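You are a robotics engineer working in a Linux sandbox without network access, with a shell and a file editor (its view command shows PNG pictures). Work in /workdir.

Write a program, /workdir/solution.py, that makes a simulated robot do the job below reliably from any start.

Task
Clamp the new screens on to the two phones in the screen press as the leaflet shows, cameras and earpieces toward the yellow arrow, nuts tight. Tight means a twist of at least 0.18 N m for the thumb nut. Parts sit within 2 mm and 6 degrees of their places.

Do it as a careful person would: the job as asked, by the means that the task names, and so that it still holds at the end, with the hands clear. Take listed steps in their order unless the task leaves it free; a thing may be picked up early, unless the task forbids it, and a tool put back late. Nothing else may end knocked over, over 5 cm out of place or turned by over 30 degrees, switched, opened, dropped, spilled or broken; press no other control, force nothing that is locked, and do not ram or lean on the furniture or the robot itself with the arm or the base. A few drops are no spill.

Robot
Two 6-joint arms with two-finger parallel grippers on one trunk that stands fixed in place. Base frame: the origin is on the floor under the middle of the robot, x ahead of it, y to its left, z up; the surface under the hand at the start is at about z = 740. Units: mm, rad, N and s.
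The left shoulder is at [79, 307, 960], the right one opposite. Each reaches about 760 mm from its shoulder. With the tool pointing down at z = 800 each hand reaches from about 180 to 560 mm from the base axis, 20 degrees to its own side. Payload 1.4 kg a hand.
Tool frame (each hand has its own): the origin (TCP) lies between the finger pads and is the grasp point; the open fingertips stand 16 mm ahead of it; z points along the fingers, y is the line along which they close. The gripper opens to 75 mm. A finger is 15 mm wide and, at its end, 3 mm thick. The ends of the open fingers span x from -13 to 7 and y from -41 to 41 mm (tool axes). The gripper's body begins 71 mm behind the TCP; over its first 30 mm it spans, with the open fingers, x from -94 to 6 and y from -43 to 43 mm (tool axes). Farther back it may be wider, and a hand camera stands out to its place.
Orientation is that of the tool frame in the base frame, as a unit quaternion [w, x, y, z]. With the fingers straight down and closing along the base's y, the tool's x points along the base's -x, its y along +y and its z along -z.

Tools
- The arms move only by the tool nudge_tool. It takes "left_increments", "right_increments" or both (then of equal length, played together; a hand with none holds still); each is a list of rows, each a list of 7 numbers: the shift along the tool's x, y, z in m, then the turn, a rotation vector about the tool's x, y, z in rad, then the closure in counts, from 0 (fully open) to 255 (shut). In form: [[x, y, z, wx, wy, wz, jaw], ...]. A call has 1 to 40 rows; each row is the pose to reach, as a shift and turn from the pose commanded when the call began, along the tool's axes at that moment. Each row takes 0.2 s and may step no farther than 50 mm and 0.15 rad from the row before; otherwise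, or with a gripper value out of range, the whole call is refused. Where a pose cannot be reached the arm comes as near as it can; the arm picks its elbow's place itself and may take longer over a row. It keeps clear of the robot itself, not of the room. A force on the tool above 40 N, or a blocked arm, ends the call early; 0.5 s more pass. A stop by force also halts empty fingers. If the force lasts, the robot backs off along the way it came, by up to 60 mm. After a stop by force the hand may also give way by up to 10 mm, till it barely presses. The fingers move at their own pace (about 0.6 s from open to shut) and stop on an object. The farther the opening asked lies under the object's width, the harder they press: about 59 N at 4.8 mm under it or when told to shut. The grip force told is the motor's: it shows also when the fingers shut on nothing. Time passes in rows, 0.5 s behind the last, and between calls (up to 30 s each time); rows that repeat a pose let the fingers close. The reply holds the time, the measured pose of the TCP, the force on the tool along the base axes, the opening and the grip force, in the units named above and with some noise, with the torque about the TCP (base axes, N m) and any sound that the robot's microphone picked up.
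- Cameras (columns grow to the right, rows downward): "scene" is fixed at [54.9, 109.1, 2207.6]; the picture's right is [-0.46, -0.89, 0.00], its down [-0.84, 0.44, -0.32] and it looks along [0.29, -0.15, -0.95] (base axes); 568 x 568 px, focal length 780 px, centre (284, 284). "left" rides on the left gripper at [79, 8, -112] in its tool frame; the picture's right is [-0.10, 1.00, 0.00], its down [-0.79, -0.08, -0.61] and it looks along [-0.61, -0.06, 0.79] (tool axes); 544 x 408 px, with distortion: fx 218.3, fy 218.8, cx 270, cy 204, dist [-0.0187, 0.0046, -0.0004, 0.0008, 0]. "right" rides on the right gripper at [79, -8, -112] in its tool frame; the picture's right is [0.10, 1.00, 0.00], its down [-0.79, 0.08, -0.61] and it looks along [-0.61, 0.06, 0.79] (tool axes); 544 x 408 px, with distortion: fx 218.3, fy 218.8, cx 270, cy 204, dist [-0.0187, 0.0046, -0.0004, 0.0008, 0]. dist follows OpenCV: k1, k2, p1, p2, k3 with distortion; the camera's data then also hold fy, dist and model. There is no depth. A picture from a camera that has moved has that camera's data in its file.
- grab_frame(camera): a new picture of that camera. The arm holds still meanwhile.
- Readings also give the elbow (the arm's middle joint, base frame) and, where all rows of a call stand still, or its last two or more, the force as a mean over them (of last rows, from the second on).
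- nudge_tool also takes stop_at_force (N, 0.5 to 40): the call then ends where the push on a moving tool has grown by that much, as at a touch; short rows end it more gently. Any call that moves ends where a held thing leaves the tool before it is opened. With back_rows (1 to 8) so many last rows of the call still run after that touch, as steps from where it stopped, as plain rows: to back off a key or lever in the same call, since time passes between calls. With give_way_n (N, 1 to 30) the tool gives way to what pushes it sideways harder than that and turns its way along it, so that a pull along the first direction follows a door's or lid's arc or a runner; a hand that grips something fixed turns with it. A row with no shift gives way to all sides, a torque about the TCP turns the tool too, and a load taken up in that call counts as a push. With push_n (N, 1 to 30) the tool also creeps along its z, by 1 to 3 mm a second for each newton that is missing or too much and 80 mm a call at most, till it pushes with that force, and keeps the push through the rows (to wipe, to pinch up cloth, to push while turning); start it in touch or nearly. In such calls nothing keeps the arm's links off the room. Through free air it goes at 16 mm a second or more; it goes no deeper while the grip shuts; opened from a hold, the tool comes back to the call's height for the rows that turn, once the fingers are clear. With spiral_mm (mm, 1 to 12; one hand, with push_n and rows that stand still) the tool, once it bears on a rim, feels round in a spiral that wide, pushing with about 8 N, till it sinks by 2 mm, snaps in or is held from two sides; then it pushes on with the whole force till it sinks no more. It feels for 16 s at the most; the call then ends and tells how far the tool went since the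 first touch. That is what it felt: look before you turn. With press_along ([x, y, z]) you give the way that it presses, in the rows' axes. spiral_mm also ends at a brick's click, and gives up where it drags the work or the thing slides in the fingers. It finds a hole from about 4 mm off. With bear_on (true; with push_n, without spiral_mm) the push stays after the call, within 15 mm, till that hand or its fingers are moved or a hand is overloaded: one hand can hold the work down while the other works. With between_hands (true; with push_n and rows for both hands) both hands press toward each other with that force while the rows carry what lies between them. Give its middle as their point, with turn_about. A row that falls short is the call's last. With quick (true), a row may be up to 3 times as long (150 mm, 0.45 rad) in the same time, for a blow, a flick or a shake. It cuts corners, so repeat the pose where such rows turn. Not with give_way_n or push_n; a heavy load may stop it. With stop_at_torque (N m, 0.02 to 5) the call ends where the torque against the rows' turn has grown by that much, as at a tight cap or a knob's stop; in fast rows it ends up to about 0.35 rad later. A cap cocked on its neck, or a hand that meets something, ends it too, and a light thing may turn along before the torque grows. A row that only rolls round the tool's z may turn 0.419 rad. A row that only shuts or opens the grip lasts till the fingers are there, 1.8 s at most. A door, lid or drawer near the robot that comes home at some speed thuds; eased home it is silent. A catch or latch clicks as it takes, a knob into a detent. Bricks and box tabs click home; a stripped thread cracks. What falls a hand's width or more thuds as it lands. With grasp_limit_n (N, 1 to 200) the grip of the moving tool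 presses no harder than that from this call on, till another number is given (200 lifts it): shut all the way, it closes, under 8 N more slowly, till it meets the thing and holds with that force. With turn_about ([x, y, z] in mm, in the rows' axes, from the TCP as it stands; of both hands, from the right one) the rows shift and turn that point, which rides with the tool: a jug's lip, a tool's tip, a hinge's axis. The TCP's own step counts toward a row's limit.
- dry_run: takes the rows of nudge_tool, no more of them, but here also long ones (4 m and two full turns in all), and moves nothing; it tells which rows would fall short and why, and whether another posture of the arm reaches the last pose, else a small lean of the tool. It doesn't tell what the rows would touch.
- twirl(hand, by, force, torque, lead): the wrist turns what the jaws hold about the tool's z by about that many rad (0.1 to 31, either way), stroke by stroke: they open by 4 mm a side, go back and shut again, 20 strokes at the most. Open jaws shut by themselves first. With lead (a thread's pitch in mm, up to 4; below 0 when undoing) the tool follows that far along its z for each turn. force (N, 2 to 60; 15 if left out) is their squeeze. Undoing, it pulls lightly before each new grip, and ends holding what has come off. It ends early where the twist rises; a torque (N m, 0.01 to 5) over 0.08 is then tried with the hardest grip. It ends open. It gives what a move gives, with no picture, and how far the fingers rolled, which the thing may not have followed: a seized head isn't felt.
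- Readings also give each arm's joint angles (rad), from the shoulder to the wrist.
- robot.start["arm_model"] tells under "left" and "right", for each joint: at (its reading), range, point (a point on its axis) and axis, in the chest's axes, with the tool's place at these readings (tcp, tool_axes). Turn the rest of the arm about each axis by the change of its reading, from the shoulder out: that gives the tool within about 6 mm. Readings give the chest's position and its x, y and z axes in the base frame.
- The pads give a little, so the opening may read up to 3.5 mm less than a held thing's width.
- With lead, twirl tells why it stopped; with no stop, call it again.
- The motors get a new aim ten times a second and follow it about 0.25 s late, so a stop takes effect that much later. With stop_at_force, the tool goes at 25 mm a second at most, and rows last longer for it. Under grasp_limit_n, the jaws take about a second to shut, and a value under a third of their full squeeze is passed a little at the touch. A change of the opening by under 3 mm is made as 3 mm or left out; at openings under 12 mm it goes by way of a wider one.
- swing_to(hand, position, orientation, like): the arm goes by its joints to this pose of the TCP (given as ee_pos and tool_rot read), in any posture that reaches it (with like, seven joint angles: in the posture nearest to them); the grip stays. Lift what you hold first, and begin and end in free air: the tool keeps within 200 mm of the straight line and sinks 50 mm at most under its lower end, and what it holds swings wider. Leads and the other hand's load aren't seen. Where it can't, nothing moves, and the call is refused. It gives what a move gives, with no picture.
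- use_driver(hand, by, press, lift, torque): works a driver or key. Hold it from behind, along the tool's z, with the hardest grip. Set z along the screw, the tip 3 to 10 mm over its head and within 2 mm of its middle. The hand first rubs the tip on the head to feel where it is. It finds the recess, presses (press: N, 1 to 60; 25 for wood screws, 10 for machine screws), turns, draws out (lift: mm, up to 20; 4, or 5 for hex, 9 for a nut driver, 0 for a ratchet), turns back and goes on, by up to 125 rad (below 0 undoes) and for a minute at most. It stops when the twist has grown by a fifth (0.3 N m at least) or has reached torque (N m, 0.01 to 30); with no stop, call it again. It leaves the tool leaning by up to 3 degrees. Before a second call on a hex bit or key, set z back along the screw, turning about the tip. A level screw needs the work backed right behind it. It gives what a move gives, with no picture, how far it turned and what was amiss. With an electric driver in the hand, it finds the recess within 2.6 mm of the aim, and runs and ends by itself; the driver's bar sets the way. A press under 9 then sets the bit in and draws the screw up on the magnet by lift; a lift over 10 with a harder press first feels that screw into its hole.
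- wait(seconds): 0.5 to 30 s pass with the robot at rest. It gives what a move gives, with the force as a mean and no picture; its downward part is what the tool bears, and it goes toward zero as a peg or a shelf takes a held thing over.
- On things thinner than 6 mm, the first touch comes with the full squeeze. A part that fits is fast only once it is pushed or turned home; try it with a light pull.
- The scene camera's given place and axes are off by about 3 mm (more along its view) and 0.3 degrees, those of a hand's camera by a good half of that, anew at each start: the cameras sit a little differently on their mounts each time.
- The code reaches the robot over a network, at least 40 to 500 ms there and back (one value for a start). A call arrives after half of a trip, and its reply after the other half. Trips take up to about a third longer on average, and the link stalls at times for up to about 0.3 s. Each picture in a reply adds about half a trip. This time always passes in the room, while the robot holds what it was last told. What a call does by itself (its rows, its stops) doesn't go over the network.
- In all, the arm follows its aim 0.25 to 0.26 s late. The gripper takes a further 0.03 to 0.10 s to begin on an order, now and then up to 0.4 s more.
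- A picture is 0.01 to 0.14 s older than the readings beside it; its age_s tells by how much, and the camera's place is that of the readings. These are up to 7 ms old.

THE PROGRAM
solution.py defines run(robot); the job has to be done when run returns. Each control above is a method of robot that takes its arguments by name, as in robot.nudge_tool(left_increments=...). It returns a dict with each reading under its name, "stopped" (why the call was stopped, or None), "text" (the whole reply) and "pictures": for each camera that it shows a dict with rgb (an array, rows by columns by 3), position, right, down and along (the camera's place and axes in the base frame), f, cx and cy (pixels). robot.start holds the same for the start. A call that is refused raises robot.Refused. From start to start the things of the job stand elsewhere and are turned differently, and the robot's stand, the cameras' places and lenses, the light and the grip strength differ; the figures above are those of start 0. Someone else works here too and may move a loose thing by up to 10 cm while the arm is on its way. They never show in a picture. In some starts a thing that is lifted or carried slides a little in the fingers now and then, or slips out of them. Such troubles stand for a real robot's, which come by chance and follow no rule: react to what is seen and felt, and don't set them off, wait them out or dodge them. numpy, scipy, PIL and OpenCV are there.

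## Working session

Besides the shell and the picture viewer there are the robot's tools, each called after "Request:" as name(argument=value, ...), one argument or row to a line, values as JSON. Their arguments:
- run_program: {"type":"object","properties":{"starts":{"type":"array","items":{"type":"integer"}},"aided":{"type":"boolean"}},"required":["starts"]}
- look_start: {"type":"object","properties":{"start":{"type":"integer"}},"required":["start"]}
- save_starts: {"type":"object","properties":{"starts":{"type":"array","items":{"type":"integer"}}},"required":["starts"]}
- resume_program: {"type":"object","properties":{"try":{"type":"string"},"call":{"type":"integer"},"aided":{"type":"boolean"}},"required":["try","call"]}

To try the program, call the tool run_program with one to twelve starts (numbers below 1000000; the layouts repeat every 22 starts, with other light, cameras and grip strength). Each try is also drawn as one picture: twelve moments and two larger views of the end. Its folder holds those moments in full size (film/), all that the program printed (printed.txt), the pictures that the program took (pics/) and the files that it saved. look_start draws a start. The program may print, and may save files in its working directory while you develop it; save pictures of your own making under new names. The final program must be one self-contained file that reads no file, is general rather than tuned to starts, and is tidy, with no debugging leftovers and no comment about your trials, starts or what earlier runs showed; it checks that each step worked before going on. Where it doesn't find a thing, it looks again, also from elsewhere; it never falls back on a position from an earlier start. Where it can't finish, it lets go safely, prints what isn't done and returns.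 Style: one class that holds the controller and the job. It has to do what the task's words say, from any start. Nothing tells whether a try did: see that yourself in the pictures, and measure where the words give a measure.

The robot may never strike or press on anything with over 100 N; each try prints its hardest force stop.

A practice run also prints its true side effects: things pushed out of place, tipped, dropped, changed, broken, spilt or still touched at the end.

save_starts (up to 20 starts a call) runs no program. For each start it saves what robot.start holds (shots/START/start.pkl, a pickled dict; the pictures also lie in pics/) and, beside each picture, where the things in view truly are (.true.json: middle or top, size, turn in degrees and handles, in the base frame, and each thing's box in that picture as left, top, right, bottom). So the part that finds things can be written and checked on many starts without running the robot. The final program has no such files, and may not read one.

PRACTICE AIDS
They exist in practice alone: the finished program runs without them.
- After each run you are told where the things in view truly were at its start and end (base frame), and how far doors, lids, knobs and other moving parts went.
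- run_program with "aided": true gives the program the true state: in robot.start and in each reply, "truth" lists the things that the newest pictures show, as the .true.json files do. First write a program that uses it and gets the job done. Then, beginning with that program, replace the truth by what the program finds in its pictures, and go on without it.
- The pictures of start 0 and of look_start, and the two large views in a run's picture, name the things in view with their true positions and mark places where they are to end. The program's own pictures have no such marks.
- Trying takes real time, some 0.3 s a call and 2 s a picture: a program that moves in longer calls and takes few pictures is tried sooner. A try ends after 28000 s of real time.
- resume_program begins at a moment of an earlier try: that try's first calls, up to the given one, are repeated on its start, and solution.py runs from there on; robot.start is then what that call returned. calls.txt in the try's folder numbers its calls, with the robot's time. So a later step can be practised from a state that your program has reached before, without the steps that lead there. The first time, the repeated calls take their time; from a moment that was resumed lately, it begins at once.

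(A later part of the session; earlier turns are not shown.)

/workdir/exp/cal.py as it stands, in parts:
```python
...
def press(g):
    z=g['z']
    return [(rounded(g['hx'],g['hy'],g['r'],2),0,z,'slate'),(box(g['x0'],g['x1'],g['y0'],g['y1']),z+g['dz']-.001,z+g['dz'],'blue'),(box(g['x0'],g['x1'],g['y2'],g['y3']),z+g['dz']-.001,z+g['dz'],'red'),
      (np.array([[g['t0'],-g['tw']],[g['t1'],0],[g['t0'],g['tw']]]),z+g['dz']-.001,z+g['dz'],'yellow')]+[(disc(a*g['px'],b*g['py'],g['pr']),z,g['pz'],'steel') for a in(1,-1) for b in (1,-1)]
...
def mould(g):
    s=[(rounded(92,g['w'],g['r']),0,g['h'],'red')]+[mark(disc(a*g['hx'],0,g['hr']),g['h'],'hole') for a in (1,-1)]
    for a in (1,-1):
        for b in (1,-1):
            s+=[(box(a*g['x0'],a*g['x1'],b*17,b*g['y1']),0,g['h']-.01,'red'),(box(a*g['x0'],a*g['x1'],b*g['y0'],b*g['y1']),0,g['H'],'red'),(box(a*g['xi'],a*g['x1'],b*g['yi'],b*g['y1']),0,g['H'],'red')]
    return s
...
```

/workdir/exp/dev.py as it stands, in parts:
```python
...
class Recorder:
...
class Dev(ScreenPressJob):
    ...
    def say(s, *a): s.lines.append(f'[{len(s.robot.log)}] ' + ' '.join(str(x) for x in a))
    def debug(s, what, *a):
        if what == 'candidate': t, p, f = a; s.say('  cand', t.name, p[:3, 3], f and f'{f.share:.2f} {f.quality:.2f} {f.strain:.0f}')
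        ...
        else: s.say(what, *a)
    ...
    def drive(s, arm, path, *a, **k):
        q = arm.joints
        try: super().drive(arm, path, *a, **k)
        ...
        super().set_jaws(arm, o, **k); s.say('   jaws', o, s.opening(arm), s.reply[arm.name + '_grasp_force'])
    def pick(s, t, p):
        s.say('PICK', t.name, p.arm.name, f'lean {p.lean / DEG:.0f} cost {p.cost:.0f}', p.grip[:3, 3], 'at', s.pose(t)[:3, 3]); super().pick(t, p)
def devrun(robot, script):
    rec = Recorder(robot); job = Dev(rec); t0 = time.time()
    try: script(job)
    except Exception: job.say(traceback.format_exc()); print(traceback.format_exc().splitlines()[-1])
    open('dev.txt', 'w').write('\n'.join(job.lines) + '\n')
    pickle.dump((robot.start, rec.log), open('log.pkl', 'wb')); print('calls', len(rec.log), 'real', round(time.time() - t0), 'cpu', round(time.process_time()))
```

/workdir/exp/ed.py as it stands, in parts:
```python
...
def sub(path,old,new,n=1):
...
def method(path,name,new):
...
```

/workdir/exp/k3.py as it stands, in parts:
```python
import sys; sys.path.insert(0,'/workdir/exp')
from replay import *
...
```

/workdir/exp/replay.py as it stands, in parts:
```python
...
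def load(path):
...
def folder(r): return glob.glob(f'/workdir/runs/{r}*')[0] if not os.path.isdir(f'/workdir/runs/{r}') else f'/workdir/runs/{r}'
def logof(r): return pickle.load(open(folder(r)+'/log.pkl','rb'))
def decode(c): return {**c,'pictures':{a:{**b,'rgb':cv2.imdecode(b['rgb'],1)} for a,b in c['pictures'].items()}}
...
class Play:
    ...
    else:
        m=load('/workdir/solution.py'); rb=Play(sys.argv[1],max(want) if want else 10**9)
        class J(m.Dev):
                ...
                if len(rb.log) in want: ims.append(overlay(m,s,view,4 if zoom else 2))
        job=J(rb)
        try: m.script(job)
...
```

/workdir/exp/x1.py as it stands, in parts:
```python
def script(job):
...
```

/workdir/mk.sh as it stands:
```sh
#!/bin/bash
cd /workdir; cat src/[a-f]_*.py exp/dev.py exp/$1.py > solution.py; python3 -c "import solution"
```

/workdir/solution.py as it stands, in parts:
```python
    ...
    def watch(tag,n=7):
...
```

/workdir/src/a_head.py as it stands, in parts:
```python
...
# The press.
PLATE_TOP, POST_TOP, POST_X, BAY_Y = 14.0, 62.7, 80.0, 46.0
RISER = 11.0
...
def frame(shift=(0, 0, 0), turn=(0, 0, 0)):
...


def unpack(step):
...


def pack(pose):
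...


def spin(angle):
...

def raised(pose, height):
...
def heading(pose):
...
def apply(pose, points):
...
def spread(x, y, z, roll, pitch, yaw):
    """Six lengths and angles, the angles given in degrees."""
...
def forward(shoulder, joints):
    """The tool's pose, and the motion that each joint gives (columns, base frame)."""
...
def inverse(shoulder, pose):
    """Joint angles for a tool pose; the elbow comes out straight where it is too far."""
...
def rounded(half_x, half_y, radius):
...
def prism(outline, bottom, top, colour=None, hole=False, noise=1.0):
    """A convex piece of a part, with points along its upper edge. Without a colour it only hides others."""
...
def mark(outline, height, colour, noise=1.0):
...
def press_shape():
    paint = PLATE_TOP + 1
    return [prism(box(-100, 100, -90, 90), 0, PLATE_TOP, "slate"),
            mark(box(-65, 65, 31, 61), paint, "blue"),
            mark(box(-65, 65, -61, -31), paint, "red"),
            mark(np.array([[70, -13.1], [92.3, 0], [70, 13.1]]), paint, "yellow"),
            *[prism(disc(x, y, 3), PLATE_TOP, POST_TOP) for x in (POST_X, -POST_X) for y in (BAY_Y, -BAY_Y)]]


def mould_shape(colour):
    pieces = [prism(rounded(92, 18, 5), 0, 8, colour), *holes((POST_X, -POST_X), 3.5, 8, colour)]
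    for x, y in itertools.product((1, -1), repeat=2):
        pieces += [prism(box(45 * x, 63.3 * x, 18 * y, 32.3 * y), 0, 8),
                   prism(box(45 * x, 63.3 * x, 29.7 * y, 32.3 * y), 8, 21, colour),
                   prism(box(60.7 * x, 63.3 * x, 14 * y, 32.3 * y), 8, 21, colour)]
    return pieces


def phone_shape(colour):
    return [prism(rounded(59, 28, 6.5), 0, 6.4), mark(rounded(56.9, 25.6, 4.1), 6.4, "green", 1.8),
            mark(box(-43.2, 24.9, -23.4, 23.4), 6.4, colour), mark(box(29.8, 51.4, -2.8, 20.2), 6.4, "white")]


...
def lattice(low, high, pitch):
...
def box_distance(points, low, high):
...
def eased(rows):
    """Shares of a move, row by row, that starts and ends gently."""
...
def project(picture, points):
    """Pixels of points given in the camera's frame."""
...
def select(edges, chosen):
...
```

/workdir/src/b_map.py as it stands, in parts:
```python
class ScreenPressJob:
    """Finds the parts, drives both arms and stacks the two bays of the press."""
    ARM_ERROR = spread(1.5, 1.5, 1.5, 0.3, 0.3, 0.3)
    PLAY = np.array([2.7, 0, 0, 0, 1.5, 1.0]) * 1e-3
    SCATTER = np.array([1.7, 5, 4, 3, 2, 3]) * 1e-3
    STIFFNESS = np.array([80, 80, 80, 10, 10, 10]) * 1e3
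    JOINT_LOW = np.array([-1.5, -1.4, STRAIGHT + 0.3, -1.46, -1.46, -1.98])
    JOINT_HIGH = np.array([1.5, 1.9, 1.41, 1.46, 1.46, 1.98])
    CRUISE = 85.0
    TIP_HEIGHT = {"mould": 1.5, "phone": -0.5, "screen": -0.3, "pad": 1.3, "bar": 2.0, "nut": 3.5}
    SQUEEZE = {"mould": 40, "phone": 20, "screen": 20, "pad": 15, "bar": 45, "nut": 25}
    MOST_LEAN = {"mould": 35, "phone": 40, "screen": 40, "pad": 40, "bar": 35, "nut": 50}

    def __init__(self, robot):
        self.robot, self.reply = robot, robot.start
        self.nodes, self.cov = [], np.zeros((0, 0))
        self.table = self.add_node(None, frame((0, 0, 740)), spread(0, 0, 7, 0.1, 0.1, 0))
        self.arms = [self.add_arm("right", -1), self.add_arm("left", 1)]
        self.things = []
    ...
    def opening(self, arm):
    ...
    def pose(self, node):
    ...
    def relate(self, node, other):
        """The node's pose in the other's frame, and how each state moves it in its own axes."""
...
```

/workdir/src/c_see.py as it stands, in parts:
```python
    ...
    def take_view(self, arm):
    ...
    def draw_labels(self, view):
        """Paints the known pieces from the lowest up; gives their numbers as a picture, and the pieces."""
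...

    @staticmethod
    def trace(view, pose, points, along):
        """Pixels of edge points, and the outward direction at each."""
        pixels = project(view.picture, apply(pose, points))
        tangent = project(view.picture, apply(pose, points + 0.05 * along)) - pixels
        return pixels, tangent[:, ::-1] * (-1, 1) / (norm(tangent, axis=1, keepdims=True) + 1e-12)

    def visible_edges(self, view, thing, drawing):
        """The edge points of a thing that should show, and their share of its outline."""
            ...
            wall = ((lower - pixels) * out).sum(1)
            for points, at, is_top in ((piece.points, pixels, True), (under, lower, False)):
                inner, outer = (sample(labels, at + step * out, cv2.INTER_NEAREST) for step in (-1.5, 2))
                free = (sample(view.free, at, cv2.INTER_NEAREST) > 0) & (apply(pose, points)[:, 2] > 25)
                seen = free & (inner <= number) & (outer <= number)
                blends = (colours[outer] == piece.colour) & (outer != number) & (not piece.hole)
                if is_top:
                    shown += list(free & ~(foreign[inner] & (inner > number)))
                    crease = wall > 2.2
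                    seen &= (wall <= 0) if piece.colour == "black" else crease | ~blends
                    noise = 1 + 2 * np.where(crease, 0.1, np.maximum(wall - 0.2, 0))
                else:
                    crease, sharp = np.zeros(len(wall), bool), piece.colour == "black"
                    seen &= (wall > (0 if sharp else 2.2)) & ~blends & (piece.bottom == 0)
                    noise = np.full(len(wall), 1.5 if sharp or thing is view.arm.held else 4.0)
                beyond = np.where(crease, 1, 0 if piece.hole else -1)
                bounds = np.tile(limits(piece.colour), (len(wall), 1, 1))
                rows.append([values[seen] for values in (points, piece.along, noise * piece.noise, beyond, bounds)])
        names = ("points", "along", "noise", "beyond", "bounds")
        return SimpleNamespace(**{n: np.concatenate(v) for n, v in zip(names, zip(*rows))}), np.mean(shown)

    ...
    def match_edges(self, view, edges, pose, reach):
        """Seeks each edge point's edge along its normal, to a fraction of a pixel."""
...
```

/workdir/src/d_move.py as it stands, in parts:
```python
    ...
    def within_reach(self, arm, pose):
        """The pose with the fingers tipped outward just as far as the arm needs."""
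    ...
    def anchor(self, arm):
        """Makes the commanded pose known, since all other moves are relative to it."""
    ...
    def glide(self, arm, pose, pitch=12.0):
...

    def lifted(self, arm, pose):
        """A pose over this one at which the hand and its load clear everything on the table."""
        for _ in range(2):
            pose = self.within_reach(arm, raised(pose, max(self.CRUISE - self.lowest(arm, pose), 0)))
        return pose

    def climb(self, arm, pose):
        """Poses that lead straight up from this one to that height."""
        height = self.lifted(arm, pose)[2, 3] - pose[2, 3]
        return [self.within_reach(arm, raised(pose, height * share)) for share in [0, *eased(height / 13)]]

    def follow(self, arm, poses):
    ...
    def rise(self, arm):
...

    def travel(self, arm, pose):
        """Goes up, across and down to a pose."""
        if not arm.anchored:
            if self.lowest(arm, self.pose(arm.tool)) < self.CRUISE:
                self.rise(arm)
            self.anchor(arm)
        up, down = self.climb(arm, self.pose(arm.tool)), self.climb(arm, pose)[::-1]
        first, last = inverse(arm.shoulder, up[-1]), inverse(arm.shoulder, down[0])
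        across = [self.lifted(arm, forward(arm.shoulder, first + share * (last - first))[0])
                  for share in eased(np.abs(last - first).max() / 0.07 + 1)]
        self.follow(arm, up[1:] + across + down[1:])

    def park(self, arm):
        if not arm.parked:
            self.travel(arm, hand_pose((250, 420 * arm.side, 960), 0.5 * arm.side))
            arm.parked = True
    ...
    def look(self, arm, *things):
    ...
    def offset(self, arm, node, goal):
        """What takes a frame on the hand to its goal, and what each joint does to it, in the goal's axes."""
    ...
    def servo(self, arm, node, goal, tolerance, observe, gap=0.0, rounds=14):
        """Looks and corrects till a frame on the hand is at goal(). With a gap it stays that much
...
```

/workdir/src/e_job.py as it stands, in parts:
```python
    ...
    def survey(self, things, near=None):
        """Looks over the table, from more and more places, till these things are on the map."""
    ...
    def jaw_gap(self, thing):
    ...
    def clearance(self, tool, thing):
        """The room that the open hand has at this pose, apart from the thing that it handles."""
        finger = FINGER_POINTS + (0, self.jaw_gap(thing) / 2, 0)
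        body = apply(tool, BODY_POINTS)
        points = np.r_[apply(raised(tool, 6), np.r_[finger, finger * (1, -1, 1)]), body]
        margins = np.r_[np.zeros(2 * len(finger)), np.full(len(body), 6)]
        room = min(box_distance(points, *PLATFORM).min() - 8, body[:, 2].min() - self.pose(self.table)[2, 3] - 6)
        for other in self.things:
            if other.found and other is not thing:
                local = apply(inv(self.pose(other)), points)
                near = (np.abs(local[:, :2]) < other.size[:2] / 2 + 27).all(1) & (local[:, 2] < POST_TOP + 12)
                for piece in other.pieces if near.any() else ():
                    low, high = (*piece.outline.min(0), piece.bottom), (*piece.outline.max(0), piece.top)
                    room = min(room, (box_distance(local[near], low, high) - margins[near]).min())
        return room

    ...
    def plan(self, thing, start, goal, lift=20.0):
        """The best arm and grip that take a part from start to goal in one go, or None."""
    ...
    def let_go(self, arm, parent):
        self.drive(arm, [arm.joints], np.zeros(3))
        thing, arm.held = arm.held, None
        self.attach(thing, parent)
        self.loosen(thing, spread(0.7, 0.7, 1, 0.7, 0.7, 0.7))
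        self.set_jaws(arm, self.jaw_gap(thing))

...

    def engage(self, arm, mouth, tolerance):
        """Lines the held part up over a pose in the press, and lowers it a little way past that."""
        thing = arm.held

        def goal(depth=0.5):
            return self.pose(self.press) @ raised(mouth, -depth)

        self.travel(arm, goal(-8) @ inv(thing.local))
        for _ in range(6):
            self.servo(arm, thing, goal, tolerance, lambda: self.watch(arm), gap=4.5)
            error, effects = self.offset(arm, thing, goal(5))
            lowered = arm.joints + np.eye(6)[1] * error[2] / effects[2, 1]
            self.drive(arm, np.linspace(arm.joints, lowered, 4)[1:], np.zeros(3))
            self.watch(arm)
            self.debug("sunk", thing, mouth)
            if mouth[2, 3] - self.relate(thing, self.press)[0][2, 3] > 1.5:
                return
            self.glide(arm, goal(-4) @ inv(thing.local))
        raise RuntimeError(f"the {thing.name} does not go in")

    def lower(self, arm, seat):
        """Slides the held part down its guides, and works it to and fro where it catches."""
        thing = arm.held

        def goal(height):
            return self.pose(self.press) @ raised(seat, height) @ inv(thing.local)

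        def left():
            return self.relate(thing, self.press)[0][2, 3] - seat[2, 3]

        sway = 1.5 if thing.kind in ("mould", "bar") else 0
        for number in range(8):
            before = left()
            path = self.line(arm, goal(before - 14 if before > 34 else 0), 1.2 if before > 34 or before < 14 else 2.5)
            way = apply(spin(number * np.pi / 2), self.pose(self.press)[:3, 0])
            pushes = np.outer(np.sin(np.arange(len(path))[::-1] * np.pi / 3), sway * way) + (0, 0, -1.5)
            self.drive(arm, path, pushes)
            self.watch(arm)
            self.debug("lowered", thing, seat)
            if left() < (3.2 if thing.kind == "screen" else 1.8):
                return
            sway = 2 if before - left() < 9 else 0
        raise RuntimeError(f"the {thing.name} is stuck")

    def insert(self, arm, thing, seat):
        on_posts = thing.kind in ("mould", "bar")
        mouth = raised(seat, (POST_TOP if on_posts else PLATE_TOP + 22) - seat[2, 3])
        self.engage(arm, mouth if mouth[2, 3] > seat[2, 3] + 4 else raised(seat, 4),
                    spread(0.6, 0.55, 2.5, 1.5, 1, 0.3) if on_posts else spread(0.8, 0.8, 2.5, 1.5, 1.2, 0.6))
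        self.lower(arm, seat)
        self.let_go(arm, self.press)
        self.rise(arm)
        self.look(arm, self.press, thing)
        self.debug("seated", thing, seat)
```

```bash
cd /workdir && cat > exp/b1.py <<'E'
"""collects views with poses of static things from replays (run's own program) -> /tmp/views_RUN.pkl"""
import sys; sys.path.insert(0,'/workdir/exp')
from replay import *
for r in sys.argv[1:]:
    m=load(folder(r)+'/solution.py'); rb=Play(r); V=[]; epoch={}
    class J(m.Dev):
        def hold(s,arm,t): epoch[t.number]=epoch.get(t.number,0)+1; super().hold(arm,t)
        def track(s,view,*a,**k):
            super().track(view,*a,**k); T=np.linalg.inv(s.pose(s.table)); n=sum(epoch.values())
            V.append(dict(call=len(rb.log),arm=view.arm.name,opening=s.opening(view.arm),cam=T@s.pose(view.arm.camera),mount=view.arm.camera.local,
              things=[dict(name=t.name,pose=T@s.pose(t),found=t.found,held=t is view.arm.held,inpress=t.parent is s.press,epoch=epoch.get(t.number,0),n=n) for t in s.things]))
    try: m.script(J(rb))
    except (End,Exception) as e: print(r,'end',repr(e)[:60],len(V))
    pickle.dump(V,open(f'/workdir/v/views_{r}.pkl','wb'))
E
(python3 exp/b1.py 011_start17 009_start2 011_start0 &  python3 exp/b1.py 011_start19 009_start11; wait)
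python3 - <<'E'
import json,collections,numpy as np
S=collections.defaultdict(list)
for i in range(22):
    tr=json.load(open(f'/workdir/shots/{i}/pics/000_scene.true.json'))['things']; z=tr[0]['foot_top_z'][0]
    for t in tr:
        if 'size' in t: S[t['name'].split()[-1]].append([t['foot_top_z'][0]-z,t['centre'][2]-z,t['foot_top_z'][1]-z])
for k,v in S.items(): print(k,np.mean(v,0).round(2),len(v))
E
```

```text
True
011_start19 end RuntimeError('stopped in row 16 (right hand): the held thing 61
True
009_start11 end RuntimeError('the white screen is stuck') 65
True
011_start17 end RuntimeError('the bar is stuck') 131
True
009_start2 end AttributeError("'NoneType' object has no attribute 'arm'") 37
True
011_start0 end RuntimeError('the red mould is stuck') 24
press [ 0.   31.32 62.73] 22
mould [ 0.   10.59 21.  ] 44
phone [11.   14.32 17.59] 44
screen [11.   12.32 13.73] 44
pad [0.   3.59 7.23] 44
bar [ 0.  5. 10.] 44
nut [ 0.  8. 16.] 88
mat [ 0.    5.67 11.  ] 12
box [ 0. 12. 24.] 6
```

```bash
cd /workdir && ./mk.sh x1 && cat > exp/b2.py <<'E'
"""bundle adjustment of the shapes from the collected views"""
import sys; sys.path.insert(0,'/workdir/exp')
from replay import *
import scipy.sparse as sp, scipy.sparse.linalg as spl
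from numpy.linalg import inv
m=load('/workdir/solution.py'); np.set_printoptions(precision=2,suppress=True)
keys={}; sig=[]
def K(k,s):
    if k not in keys: keys[k]=len(sig); sig.append(s)
    return keys[k]
R=[];C=[];Vv=[];B=[];W=[];nrow=0
for f in sorted(glob.glob('/workdir/v/views_*.pkl')):
    r=f.split('views_')[1][:-4]; V=pickle.load(open(f,'rb')); start,L=logof(r)
    class Rb:
        def grab_frame(s,camera): return s.cur
    rb=Rb(); rb.start=start; job=m.ScreenPressJob(rb); last=None
    Z={}; z=m.PLATE_TOP
    for t in (job.moulds[0],job.phones[0],job.screens[0],job.pads[0],job.bars[0],job.nuts[0]): Z[t.kind]=z; z+=t.size[2]
    for v in V:
        if last is not None and np.linalg.norm(last[:3,3]-v['cam'][:3,3])<9: continue
        last=v['cam']; arm=[a for a in job.arms if a.name==v['arm']][0]; job.reply={**start,arm.name+'_gripper_width':v['opening']}; arm.camera.parent=arm.tool; arm.camera.local=v['mount']
        rb.cur=decode(L[v['call']-1][2]); view=job.take_view(arm); arm.camera.parent=job.table; arm.camera.local=v['cam']; arm.held=None
        for t,u in zip(job.things,v['things']):
            t.local,t.found=u['pose'],u['found']
            if u['held']: arm.held=t
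        dr=job.draw_labels(view)
        for t,u in zip(job.things,v['things']):
            if not t.found or u['held'] or (r=='011_start17' and t.kind=='pad' and u['inpress'] and t is job.pads[1]): continue
            e,share=job.visible_edges(view,t,dr); M=inv(v['cam'])@t.local
            if len(e.points)<15 or np.linalg.norm(M[:3,3])>380: continue
            ft=job.fit(view,e,M,np.diag(m.spread(1,1,1,.5,.5,.5)**2)); found,out,good=job.match_edges(view,e,M@m.unpack(ft.step),1.5)
            if ft.quality<.6: continue
            P=m.frame((*t.local[:2,3],Z[t.kind] if u['inpress'] else t.rest),(0,0,m.heading(t.local)))
            ek=(r,t.number,u['epoch'],u['n'] if u['inpress'] else 0); P=job.__dict__.setdefault('P0',{}).setdefault(ek,P)
            if np.cos(m.heading(P)-m.heading(t.local))<0: continue
            M=inv(v['cam'])@P; e=m.select(e,good); found,out=found[good],out[good]; pts=m.apply(M,e.points); ray=pts[:,:2]/pts[:,2:]
            pc=np.c_[out,-(out*ray).sum(1)]*view.picture['f']/pts[:,2:]; push=pc@M[:3,:3]; miss=((found-m.project(view.picture,pts))*out).sum(1)
            base=[K((r,v['call'],i),20 if i<3 else .1) for i in range(6)]+[K((*ek,i),10 if i<2 else .1) for i in range(3)]+[K((r,v['call'],t.number,'sw'),.1),K(('Z',t.kind,u['inpress']),.5 if u['inpress'] else .05)]
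            Jb=np.c_[pc,np.cross(pts,pc),push[:,:2],np.cross(e.points,push)[:,2],np.ones(len(pc)),push[:,2]]
            for i in range(len(pts)):
                p=e.points[i]; pi,pc_=[(j,q) for j,q in enumerate(t.pieces) if q.colour and (np.abs(q.points[:,:2]-p[:2]).sum(1)<1e-6).any()][0]
                n=np.array([e.along[i,1],-e.along[i,0]]); g=push[i,:2]@n; name=t.kind if t.kind!='screen' else t.name
                sym=np.abs(pc_.outline.mean(0)).max()<.01
                if t.kind in('mould','bar'):
                    n=n*np.where(pc_.outline.mean(0)<-.01,-1,1); pi=0 if pi==0 else 1 if pi<3 else 3+(pi-3)%3
                cols=list(base); vals=list(Jb[i])
                for k,d in (('+x',n[0]),('-x',-n[0]),('+y',n[1]),('-y',-n[1])):
                    if d>0: cols.append(K(('S',name,pi,k[1] if sym else k),.7)); vals.append(g*d)
                if sym and t.kind not in('nut','press'): cols.append(K(('S',name,pi,'r'),1.5)); vals.append(g*(1-abs(n).sum()))
                if p[2]>0: cols.append(K(('S',name,pi,'z'),.05 if pi==0 and t.kind not in('press','mould') else 1.5)); vals.append(push[i,2])
                R+=[nrow]*len(cols); C+=cols; Vv+=vals; B.append(miss[i]); W.append(e.noise[i]); nrow+=1
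A=sp.csr_matrix((Vv,(R,C)),shape=(nrow,len(sig))); B=np.array(B); W=np.array(W); x=np.zeros(len(sig))
for sc in (2,1,.5,.3,.3,.3):
    res=B-A@x; w=1/((sc*W)**2+res**2); H=(A.T@sp.diags(w)@A+sp.diags(1/np.square(sig))*10).tocsc(); x=spl.spsolve(H,A.T@(w*B))
print(nrow,len(sig),'median res',np.median(abs(B-A@x)))
G={}
for k,i in keys.items():
    if k[0]=='S': G.setdefault(k[1:3],[]).append(f'{k[3]} {x[i]:.2f}')
    if k[0]=='Z' and k[2]: print(k,f'{x[i]:.2f}')
for k in sorted(G): print(k,', '.join(sorted(G[k])))
E
time python3 exp/b2.py
```

```text
46319 1974 median res 0.1104361200467378
('Z', 'mould', True) -0.13
('Z', 'phone', True) -0.26
('Z', 'screen', True) 0.19
('Z', 'pad', True) -0.21
('bar', 0) r -0.12, x 0.18, y 0.03, z 0.00
('bar', 1) +x 0.08, +y -0.06, -x -0.20, -y -0.03, z 0.01
('black screen', 0) r -0.07, x 0.02, y -0.97, z -0.03
('mould', 0) r -0.15, x 0.32, y 0.01, z 0.07
('mould', 1) +x 0.24, +y -0.05, -x -0.36, -y -0.07, z 0.04
('mould', 4) +y 0.21, -x -0.55, -y -0.15, z 0.15
('mould', 5) +x 0.33, +y 0.20, -x -0.22, -y -0.43, z 0.08
('nut', 0) x -0.02, y -0.10, z -0.01
('nut', 1) x -0.37, y -0.14, z -0.05
('pad', 0) r -0.27, x 0.13, y -0.03, z -0.04
('phone', 1) r -0.10, x -0.67, y -0.47, z 0.16
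('phone', 2) +x -0.30, +y -0.46, -x -0.60, -y -0.43, z 0.12
('phone', 3) +x -0.84, +y -0.18, -x 0.47, -y -0.29, z 0.19
('press', 0) x 0.05, y -0.32, z -0.58
('press', 1) +x 0.21, +y -0.02, -x 0.04, -y -0.05, z -0.81
('press', 2) +x 0.27, +y -0.27, -x 0.02, -y 0.25, z -0.84
('press', 3) +x 0.12, +y 0.04, -x -0.35, -y 0.16, z -0.64
('white screen', 0) r 0.20, x 0.19, y 0.06, z -0.08
('white screen', 1) +x 0.17, +y -0.05, -x -0.16, -y 0.17, z 0.01
real	0m12.245s
user	0m12.063s
sys	0m0.253s
```

```bash
cd /workdir && cat > /tmp/e.py <<'E'
import sys; sys.path.insert(0,'/workdir/exp')
from ed import *
sub('a','paint = PLATE_TOP + 1','paint = PLATE_TOP + 0.2')
sub('a','prism(box(-100, 100, -90, 90), 0, PLATE_TOP, "slate")','prism(box(-100, 100, -89.8, 89.8), 0, PLATE_TOP - 0.5, "slate")')
sub('a','[[70, -13.1], [92.3, 0], [70, 13.1]]','[[70.3, -13.1], [92.5, 0], [70.3, 13.1]]')
sub('a','prism(rounded(92, 18, 5), 0, 8, colour)','prism(rounded(92.1, 18, 5), 0, 8, colour)')
sub('a','box(45 * x, 63.3 * x, 18 * y, 32.3 * y)','box(45.5 * x, 63.5 * x, 18 * y, 32.5 * y)')
sub('a','box(45 * x, 63.3 * x, 29.7 * y, 32.3 * y)','box(45.5 * x, 63.5 * x, 29.8 * y, 32.5 * y)')
sub('a','box(60.7 * x, 63.3 * x, 14 * y, 32.3 * y)','box(60.8 * x, 63.5 * x, 14.5 * y, 32.5 * y)')
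sub('a','mark(rounded(56.9, 25.6, 4.1), 6.4, "green", 1.8)','mark(rounded(56.2, 25.1, 4), 6.5, "green", 1.8)')
sub('a','mark(box(-43.2, 24.9, -23.4, 23.4), 6.4, colour), mark(box(29.8, 51.4, -2.8, 20.2), 6.4, "white")','mark(box(-42.6, 24.6, -23, 23), 6.5, colour), mark(box(29.3, 50.6, -2.5, 20), 6.5, "white")')
E
python3 /tmp/e.py; ./mk.sh x1; python3 exp/b2.py | grep -E "phone|black|press|Z|mould"; grep -n "PICK black" -A12 runs/011_start17/dev.txt | grep -E "see|jaws" | cut -c1-100;  python3 exp/replay.py 011_start17 167 171 190 194 --raw --zoom
```

```text
('Z', 'mould', True) -0.14
('Z', 'phone', True) -0.24
('Z', 'screen', True) 0.20
('Z', 'pad', True) -0.24
('black screen', 0) r -0.08, x -0.01, y -0.98, z -0.03
('mould', 0) r -0.15, x 0.18, y 0.00, z 0.07
('mould', 1) +x 0.20, +y -0.05, -x -0.32, -y -0.08, z 0.03
('mould', 4) +y 0.00, -x -0.05, -y -0.04, z 0.14
('mould', 5) +x 0.11, +y -0.01, -x -0.10, -y 0.06, z 0.07
('phone', 1) r -0.02, x -0.05, y -0.00, z 0.12
('phone', 2) +x -0.04, +y -0.09, -x -0.05, -y -0.07, z 0.09
('phone', 3) +x -0.12, +y -0.01, -x 0.02, -y -0.01, z 0.16
('press', 0) x -0.02, y -0.23, z -0.06
('press', 1) +x 0.22, +y -0.07, -x -0.02, -y -0.01, z -0.05
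('press', 2) +x 0.33, +y -0.34, -x -0.00, -y 0.35, z -0.17
('press', 3) +x 0.04, +y -0.08, -x -0.09, -y 0.15, z 0.08
275-[168]       see blascr:0.91/2 nut:0.65/0 
278-[170]       see blascr:0.81/2 
281-[172]       see blascr:0.84/1 
283-[173]    jaws 0 55.1 17.5
284-[174]       see blascr:0.92/0 [ -5.4   0.2  17.2  -0.1 153.9  -0.4]
```

View /workdir/v/a.png

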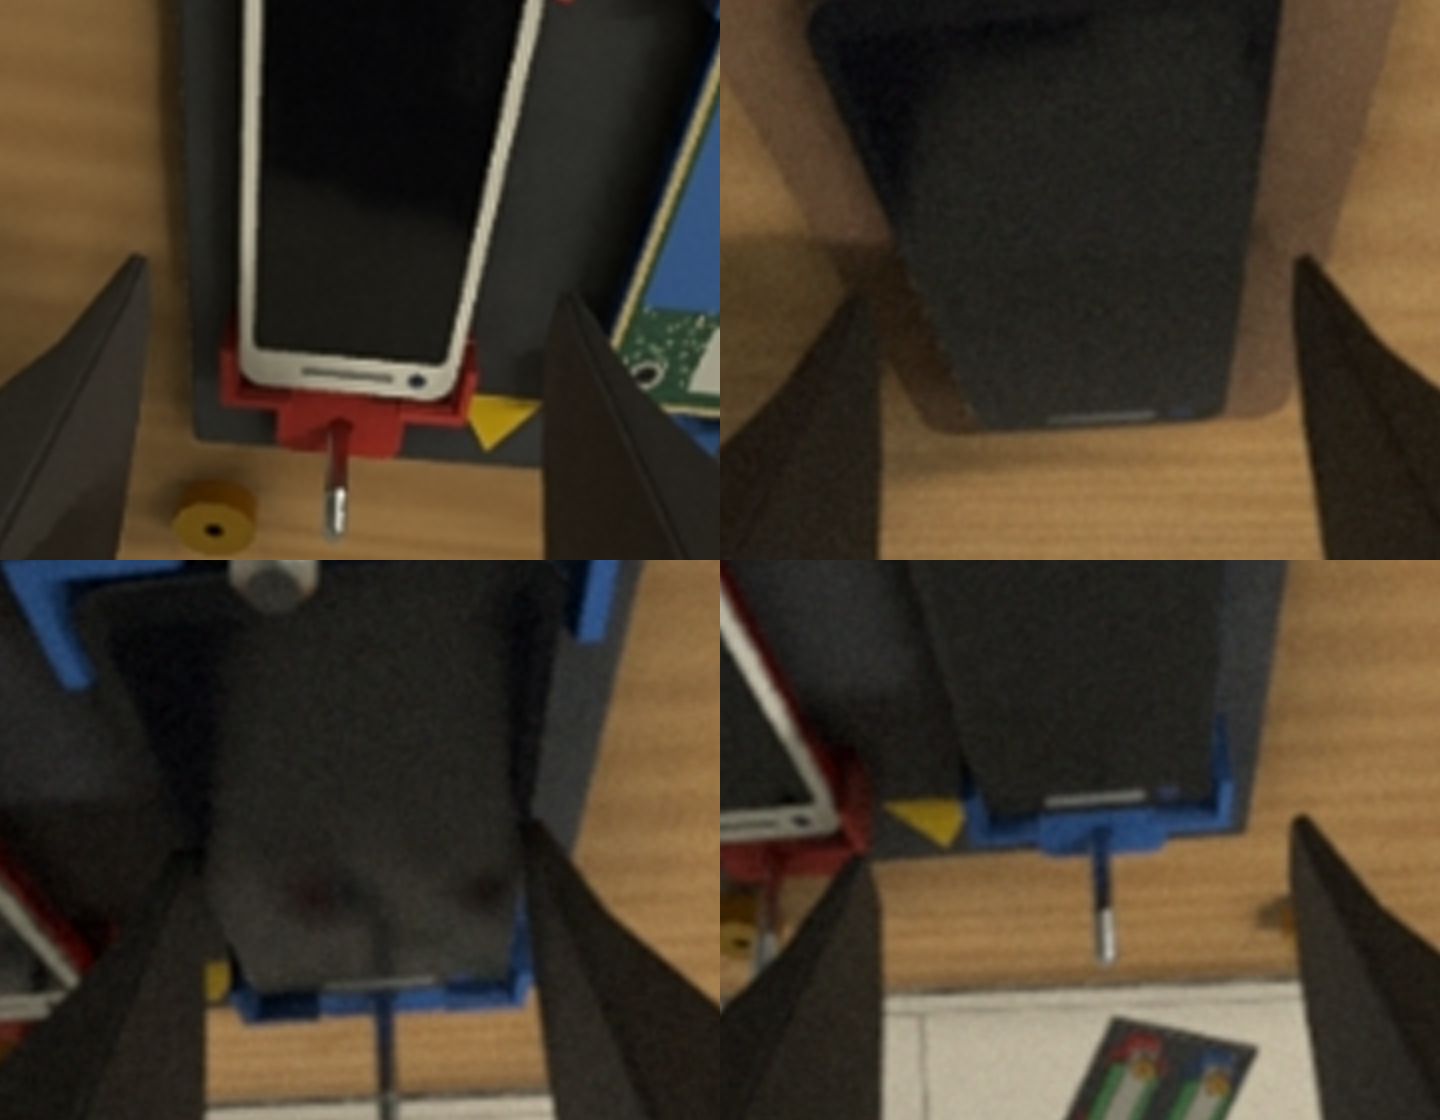

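```bash
cd /workdir && sed 's/name=t.kind if t.kind!=.screen. else t.name/name=t.kind if t.kind!="screen" else t.name+str(u["inpress"])+r[-2:]/' exp/b2.py > /tmp/b2.py; python3 /tmp/b2.py | grep -E "black"
```

```text
('black screenFalse11', 0) r 0.09, x -0.01, y -1.08, z -0.00
('black screenFalse17', 0) r 0.18, x -0.47, y -0.30, z -0.01
('black screenFalse19', 0) r -0.54, x 0.10, y -1.37, z -0.01
('black screenFalset2', 0) r -0.70, x -0.08, y -1.04, z -0.01
('black screenTrue17', 0) r 0.32, x 0.05, y -0.63, z -0.00
```

```bash
cd /workdir && cat > /tmp/e.py <<'E'
import sys; sys.path.insert(0,'/workdir/exp')
from ed import *
sub('c','''seen &= (wall <= 0) if piece.colour == "black" else crease | ~blends''','seen &= crease | ~blends')
sub('c','''                    crease = wall > 2.2
''','''                    crease = (wall > 2.2) & (piece.colour != "black")
''')
sub('c','''                    crease, sharp = np.zeros(len(wall), bool), piece.colour == "black"
                    seen &= (wall > (0 if sharp else 2.2)) & ~blends & (piece.bottom == 0)
                    noise = np.full(len(wall), 1.5 if sharp or thing is view.arm.held else 4.0)''','''                    crease = np.zeros(len(wall), bool)
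                    seen &= (wall > 2.2) & ~blends & (piece.bottom == 0 and piece.colour != "black")
                    noise = np.full(len(wall), 1.5 if thing is view.arm.held else 4.0)''')
E
python3 /tmp/e.py; ./mk.sh x1; python3 /tmp/b2.py | grep -E "black"; grep -n "PICK" runs/011_start19/dev.txt | cut -c1-40; python3 - <<'E'
import sys; sys.path.insert(0,'/workdir/exp')
from replay import *
m=load('/workdir/solution.py'); ims=[]
for r in ('011_start19','009_start11','009_start2'):
    V=pickle.load(open(f'/workdir/v/views_{r}.pkl','rb')); _,L=logof(r); c=[]
    for v in V:
        u=[u for u in v['things'] if u['name']=='black screen'][0]; p=list(decode(L[v['call']-1][2])['pictures'].values())[0]; X=(np.linalg.inv(v['cam'])@u['pose'])[:3,3]; px=m.project(p,X)
        if u['found'] and 60<px[0]<480 and 70<px[1]<260: c.append((np.linalg.norm(X),v['call'],px,p))
    _,_,px,p=min(c); x,y=px.astype(int); ims.append(cv2.resize(p['rgb'][y-65:y+65,x-58:x+58],None,fx=4,fy=4,interpolation=cv2.INTER_CUBIC))
cv2.imwrite('/workdir/v/a.png',np.hstack(ims)[...,::-1])
E
```

```text
('black screenFalse11', 0) r 0.46, x 0.31, y -0.00, z 0.00
('black screenFalse17', 0) r 0.23, x 0.20, y 0.06, z 0.00
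('black screenFalse19', 0) r 0.32, x 0.11, y 0.05, z 0.00
('black screenFalset2', 0) r -0.06, x 0.23, y -0.07, z 0.00
('black screenTrue17', 0) r 0.22, x 0.06, y -0.18, z 0.00
49:[12] PICK red mould right lean 5 cost
84:[37] PICK blue mould left lean 15 cos
134:[72] PICK red phone right lean 5 cos
172:[99] PICK blue phone left lean 10 co
207:[124] PICK white screen right lean 5
```

View /workdir/v/a.png

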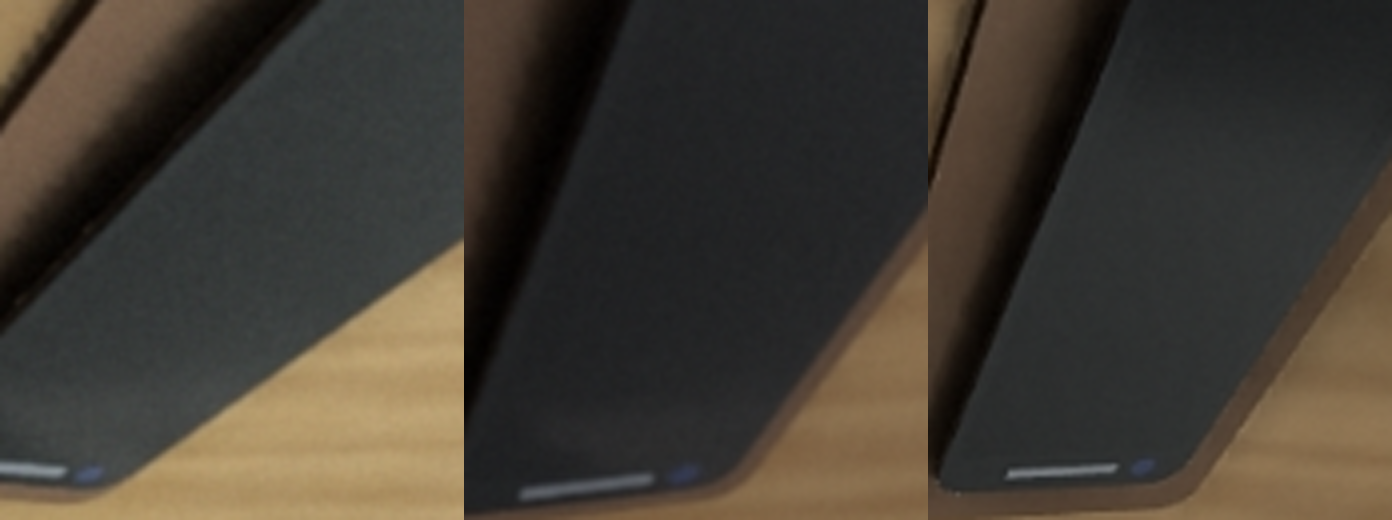

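```bash
cd /workdir && cat > /tmp/e.py <<'E'
import sys; sys.path.insert(0,'/workdir/exp')
from ed import *
method('d','lowest','''
    def headroom(self, arm, pose):
        """How far the hand may sink from this pose on a way across. A load is carried low, so that it can't fall far."""
        points = apply(pose, np.vstack([self.finger_points(self.opening(arm)), BODY_POINTS]))
        if arm.held is None:
            return apply(inv(self.pose(self.table)), points)[:, 2].min() - self.CRUISE
        half = arm.held.size * (0.5, 0.5, 0)
        points = np.r_[points, apply(pose @ arm.held.local, lattice(-half, half, 12))]
        room = apply(inv(self.pose(self.table)), points)[:, 2].min() - RISER
        for other in self.things:
            local = apply(inv(self.pose(other)), points)
            for piece in other.pieces if other.found and other is not arm.held else ():
                near = box_distance(local[:, :2], piece.outline.min(0), piece.outline.max(0)) < 12
                room = min(room, np.min(local[near, 2] - piece.top, initial=room))
        return room - 12
''')
method('d','lifted','''
    def lifted(self, arm, pose):
        """A pose over this one at which the hand and its load clear everything on the table."""
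        for _ in range(2):
            pose = self.within_reach(arm, raised(pose, max(-self.headroom(arm, pose), 0)))
        return pose
''')
sub('d','for share in [0, *eased(height / 13)]]','for share in [0, *eased(height / 11 + 0.5)]]')
method('d','travel','''
    def travel(self, arm, pose):
        """Goes up, across and down to a pose."""
        if not arm.anchored:
            self.rise(arm)
            self.anchor(arm)
        up, down = self.climb(arm, self.pose(arm.tool)), self.climb(arm, pose)[::-1]
        first, last = inverse(arm.shoulder, up[-1]), inverse(arm.shoulder, down[0])
        shares = eased(np.abs(last - first).max() / (0.07 if arm.held is None else 0.035) + 1)
        across = [up[-1]] + [self.lifted(arm, forward(arm.shoulder, first + share * (last - first))[0]) for share in shares]
        places = np.array([pose[:3, 3] for pose in across])
        ramp = (places[:, 2] - np.maximum(norm(places[:, None, :2] - places[:, :2], axis=2) - 8, 0)).max(1)
        across = [self.within_reach(arm, raised(pose, height - pose[2, 3])) for pose, height in zip(across, ramp)]
        self.follow(arm, up[1:] + across + down)
''')
sub('d','''    def headroom(''','''    @staticmethod
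    def finger_points(opening):
        finger = FINGER_POINTS + (0, opening / 2, 0)
        return np.r_[finger, finger * (1, -1, 1)]

    def headroom(''')
sub('e','''        finger = FINGER_POINTS + (0, self.jaw_gap(thing) / 2, 0)
        body = apply(tool, BODY_POINTS)
        points = np.r_[apply(raised(tool, 6), np.r_[finger, finger * (1, -1, 1)]), body]
        margins = np.r_[np.zeros(2 * len(finger)), np.full(len(body), 6)]''','''        fingers, body = apply(raised(tool, 6), self.finger_points(self.jaw_gap(thing))), apply(tool, BODY_POINTS)
        points, margins = np.r_[fingers, body], np.r_[np.zeros(len(fingers)), np.full(len(body), 6)]''')
sub('b','"phone": 20, "screen": 20, "pad": 15','"phone": 18, "screen": 10, "pad": 12')
method('e','engage','''
    def engage(self, arm, mouth, tolerance):
        """Lines the held part up over a pose in the press, and lowers it a little way past that."""
        thing = arm.held

        def goal(depth=0.5):
            return self.pose(self.press) @ raised(mouth, -depth)

        for _ in range(8):
            self.servo(arm, thing, goal, tolerance, lambda: self.watch(arm), gap=4.5)
            error, effects = self.offset(arm, thing, goal(5))
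            lowered = arm.joints + np.eye(6)[1] * error[2] / effects[2, 1]
            self.drive(arm, np.linspace(arm.joints, lowered, 7)[1:], np.zeros(3))
            self.watch(arm)
            self.debug("sunk", thing, mouth)
            miss = self.misfit(thing, mouth)
            if miss[2] + abs(miss[4]) * thing.size[0] / 2 < -0.8 and np.abs(miss[:2]).max() < 2.2:
                return
            self.glide(arm, goal(-4) @ inv(thing.local))
        raise RuntimeError(f"the {thing.name} does not go in")
''')
method('e','height','''
    def misfit(self, thing, seat):
        """How far a part is shifted and turned from a pose in the press."""
        return pack(inv(seat) @ self.relate(thing, self.press)[0])
''')
method('e','lower','''
    def lower(self, arm, seat):
        """Slides the held part down the posts, and works it to and fro where it catches."""
        thing, stuck = arm.held, False
        for number in range(14):
            before = self.misfit(thing, seat)[2]
            depth = min(before + stuck, 5 if stuck else 13 if before > 34 else 40)
            heights = np.linspace(before + 1.5 * stuck, before - depth, 19 if stuck else 13)
            path = [self.aim(arm, self.pose(self.press) @ raised(seat, height) @ inv(thing.local)) for height in heights]
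            sway = np.sin(np.arange(len(path)) * np.pi / 3) * (4.5 if stuck else 1.2 * (depth < 14))
            way = apply(spin((1 + number // 2 * 0.5) * np.pi / 2), self.pose(self.press)[:3, 0])
            self.drive(arm, path, np.outer(sway, way) - (0, 0, 1))
            self.watch(arm)
            self.debug("lowered", thing, seat)
            after = self.misfit(thing, seat)[2]
            if after < 1.5:
                return
            stuck = before - after < max(depth - 3, 1.5)
        raise RuntimeError(f"the {thing.name} is stuck")
''')
method('e','insert','''
    def slide_on(self, arm, seat):
        """Puts the held mould or bar over its posts."""
        mouth = raised(seat, POST_TOP - seat[2, 3])
        self.travel(arm, self.pose(self.press) @ raised(mouth, 8) @ inv(arm.held.local))
        self.engage(arm, mouth, spread(0.6, 0.55, 2.5, 1.5, 1, 0.3))
        self.lower(arm, seat)

    def lay_in(self, arm, seat):
        """Brings the held part in between the posts, and centres it just over its seat in the mould."""
        thing = arm.held
        mouth = raised(seat, BRACKET_TOP - seat[2, 3])
        gate = frame((0, np.sign(seat[1, 3]) * 85, -8)) @ mouth
        if self.relate(thing, self.press)[0][1, 3] / gate[1, 3] > 0.9:
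            self.travel(arm, self.pose(self.press) @ gate @ inv(thing.local))
        self.travel(arm, self.pose(self.press) @ raised(mouth, 7) @ inv(thing.local))
        hover = 3.0 if thing.kind == "screen" else 2.0
        if thing.kind == "phone":
            self.engage(arm, mouth, spread(1, 1, 2.5, 1.5, 1.2, 0.6))
            self.glide(arm, self.pose(self.press) @ raised(seat, hover) @ inv(thing.local), 2)
        self.servo(arm, thing, lambda: self.pose(self.press) @ raised(seat, hover), spread(0.6, 0.6, 1.8, 1.5, 1.2, 0.6),
                   lambda: self.watch(arm), rounds=20)
        self.debug("lowered", thing, seat)

    def insert(self, arm, thing, seat):
        (self.slide_on if thing.kind in ("mould", "bar") else self.lay_in)(arm, seat)
        self.let_go(arm, self.press)
        self.glide(arm, self.within_reach(arm, raised(self.pose(arm.tool), 45)))
        self.look(arm, self.press, thing)
        self.debug("seated", thing, seat)
''')
sub('e','''        self.drive(arm, [arm.joints], np.zeros(3))
        thing, arm.held = arm.held, None''','''        thing, arm.held = arm.held, None''')
sub('e','''        self.lower(arm, seat)

    def lay_in''','''        self.lower(arm, seat)
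        self.drive(arm, [arm.joints], np.zeros(3))

    def lay_in''')
sub('a','PLATE_TOP, POST_TOP, POST_X, BAY_Y = 14.0, 62.7, 80.0, 46.0','PLATE_TOP, BRACKET_TOP, POST_TOP, POST_X, BAY_Y = 14.0, 35.0, 62.7, 80.0, 46.0')
E
python3 /tmp/e.py
cat >> exp/dev.py <<'E'
def checkpoint(job):
    d = {k: v for k, v in vars(job).items() if k not in ('robot', 'view')}; d['reply'] = {k: v for k, v in job.reply.items() if k != 'pictures'}
    pickle.dump(d, open(f'ck{len(job.robot.log) + BASE[0]}.pkl', 'wb'))
BASE = [0]
E
python3 - <<'E'
p='/workdir/exp/dev.py'; s=open(p).read()
s=s.replace('''def devrun(robot, script):
    rec = Recorder(robot); job = Dev(rec); t0 = time.time()''','''def restore(cls, rec):
    import base64, zlib
    job = cls.__new__(cls); vars(job).update(pickle.loads(zlib.decompress(base64.b64decode(STATE[1])))); job.robot = rec; BASE[0] = STATE[0]; return job
STATE = None
def devrun(robot, script):
    rec = Recorder(robot); job = restore(Dev, rec) if STATE else Dev(rec); t0 = time.time()''')
s=s.replace("""    def pick(s, t, p):
        s.say(""","""    def pick(s, t, p):
        if hasattr(s.robot, '_r') and isinstance(s.robot, Recorder): checkpoint(s)
        s.say(""")
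open(p,'w').write(s)
p='/workdir/exp/replay.py'; s=open(p).read(); s=s.replace("job=J(rb)","job=m.restore(J,rb) if m.STATE else J(rb)"); open(p,'w').write(s)
E
cat > mk.sh <<'E'
#!/bin/bash
# mk.sh script [run call] : dev build, optionally with an embedded checkpoint
cd /workdir; cat src/[a-f]_*.py exp/dev.py exp/$1.py > solution.py
[ -n "$2" ] && python3 -c "
import base64,zlib
print('STATE = ($3,', base64.b64encode(zlib.compress(open('runs/$2/ck$3.pkl','rb').read())), ')')" >> solution.py
python3 -c "import solution"
E
cat > exp/x1.py <<'E'
def script(job):
    print(job.survey(job.things))
    z = PLATE_TOP
    job.bars.sort(key=lambda t: job.pose(t)[0, 3]); job.pads.sort(key=lambda t: -job.pose(t)[1, 3])
    for pair in (job.moulds, job.phones, job.screens, job.pads, job.bars):
        for t, y in list(zip(pair, (BAY_Y, -BAY_Y)))[::-1]:
            seat = frame((0, y, z))
            for k in range(2):
                p = job.plan(t, job.pose(t), job.pose(job.press) @ seat, POST_TOP + 8 - z if t.kind in ("mould", "bar") else 20)
                try: job.pick(t, p); break
                except RuntimeError as e:
                    if 'earpiece' not in str(e): raise
            job.insert(p.arm, t, seat @ p.turn)
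        z += t.size[2]
    job.rise(p.arm); checkpoint(job)
def run(robot): devrun(robot, script)
E
./mk.sh x1; grep -n "lowest" src/*.py
```

```text
src/c_see.py:36:        """Paints the known pieces from the lowest up; gives their numbers as a picture, and the pieces."""
src/e_job.py:58:        """The tool in a part's frame, with the fingers' lowest corner at the height that suits the part."""
```

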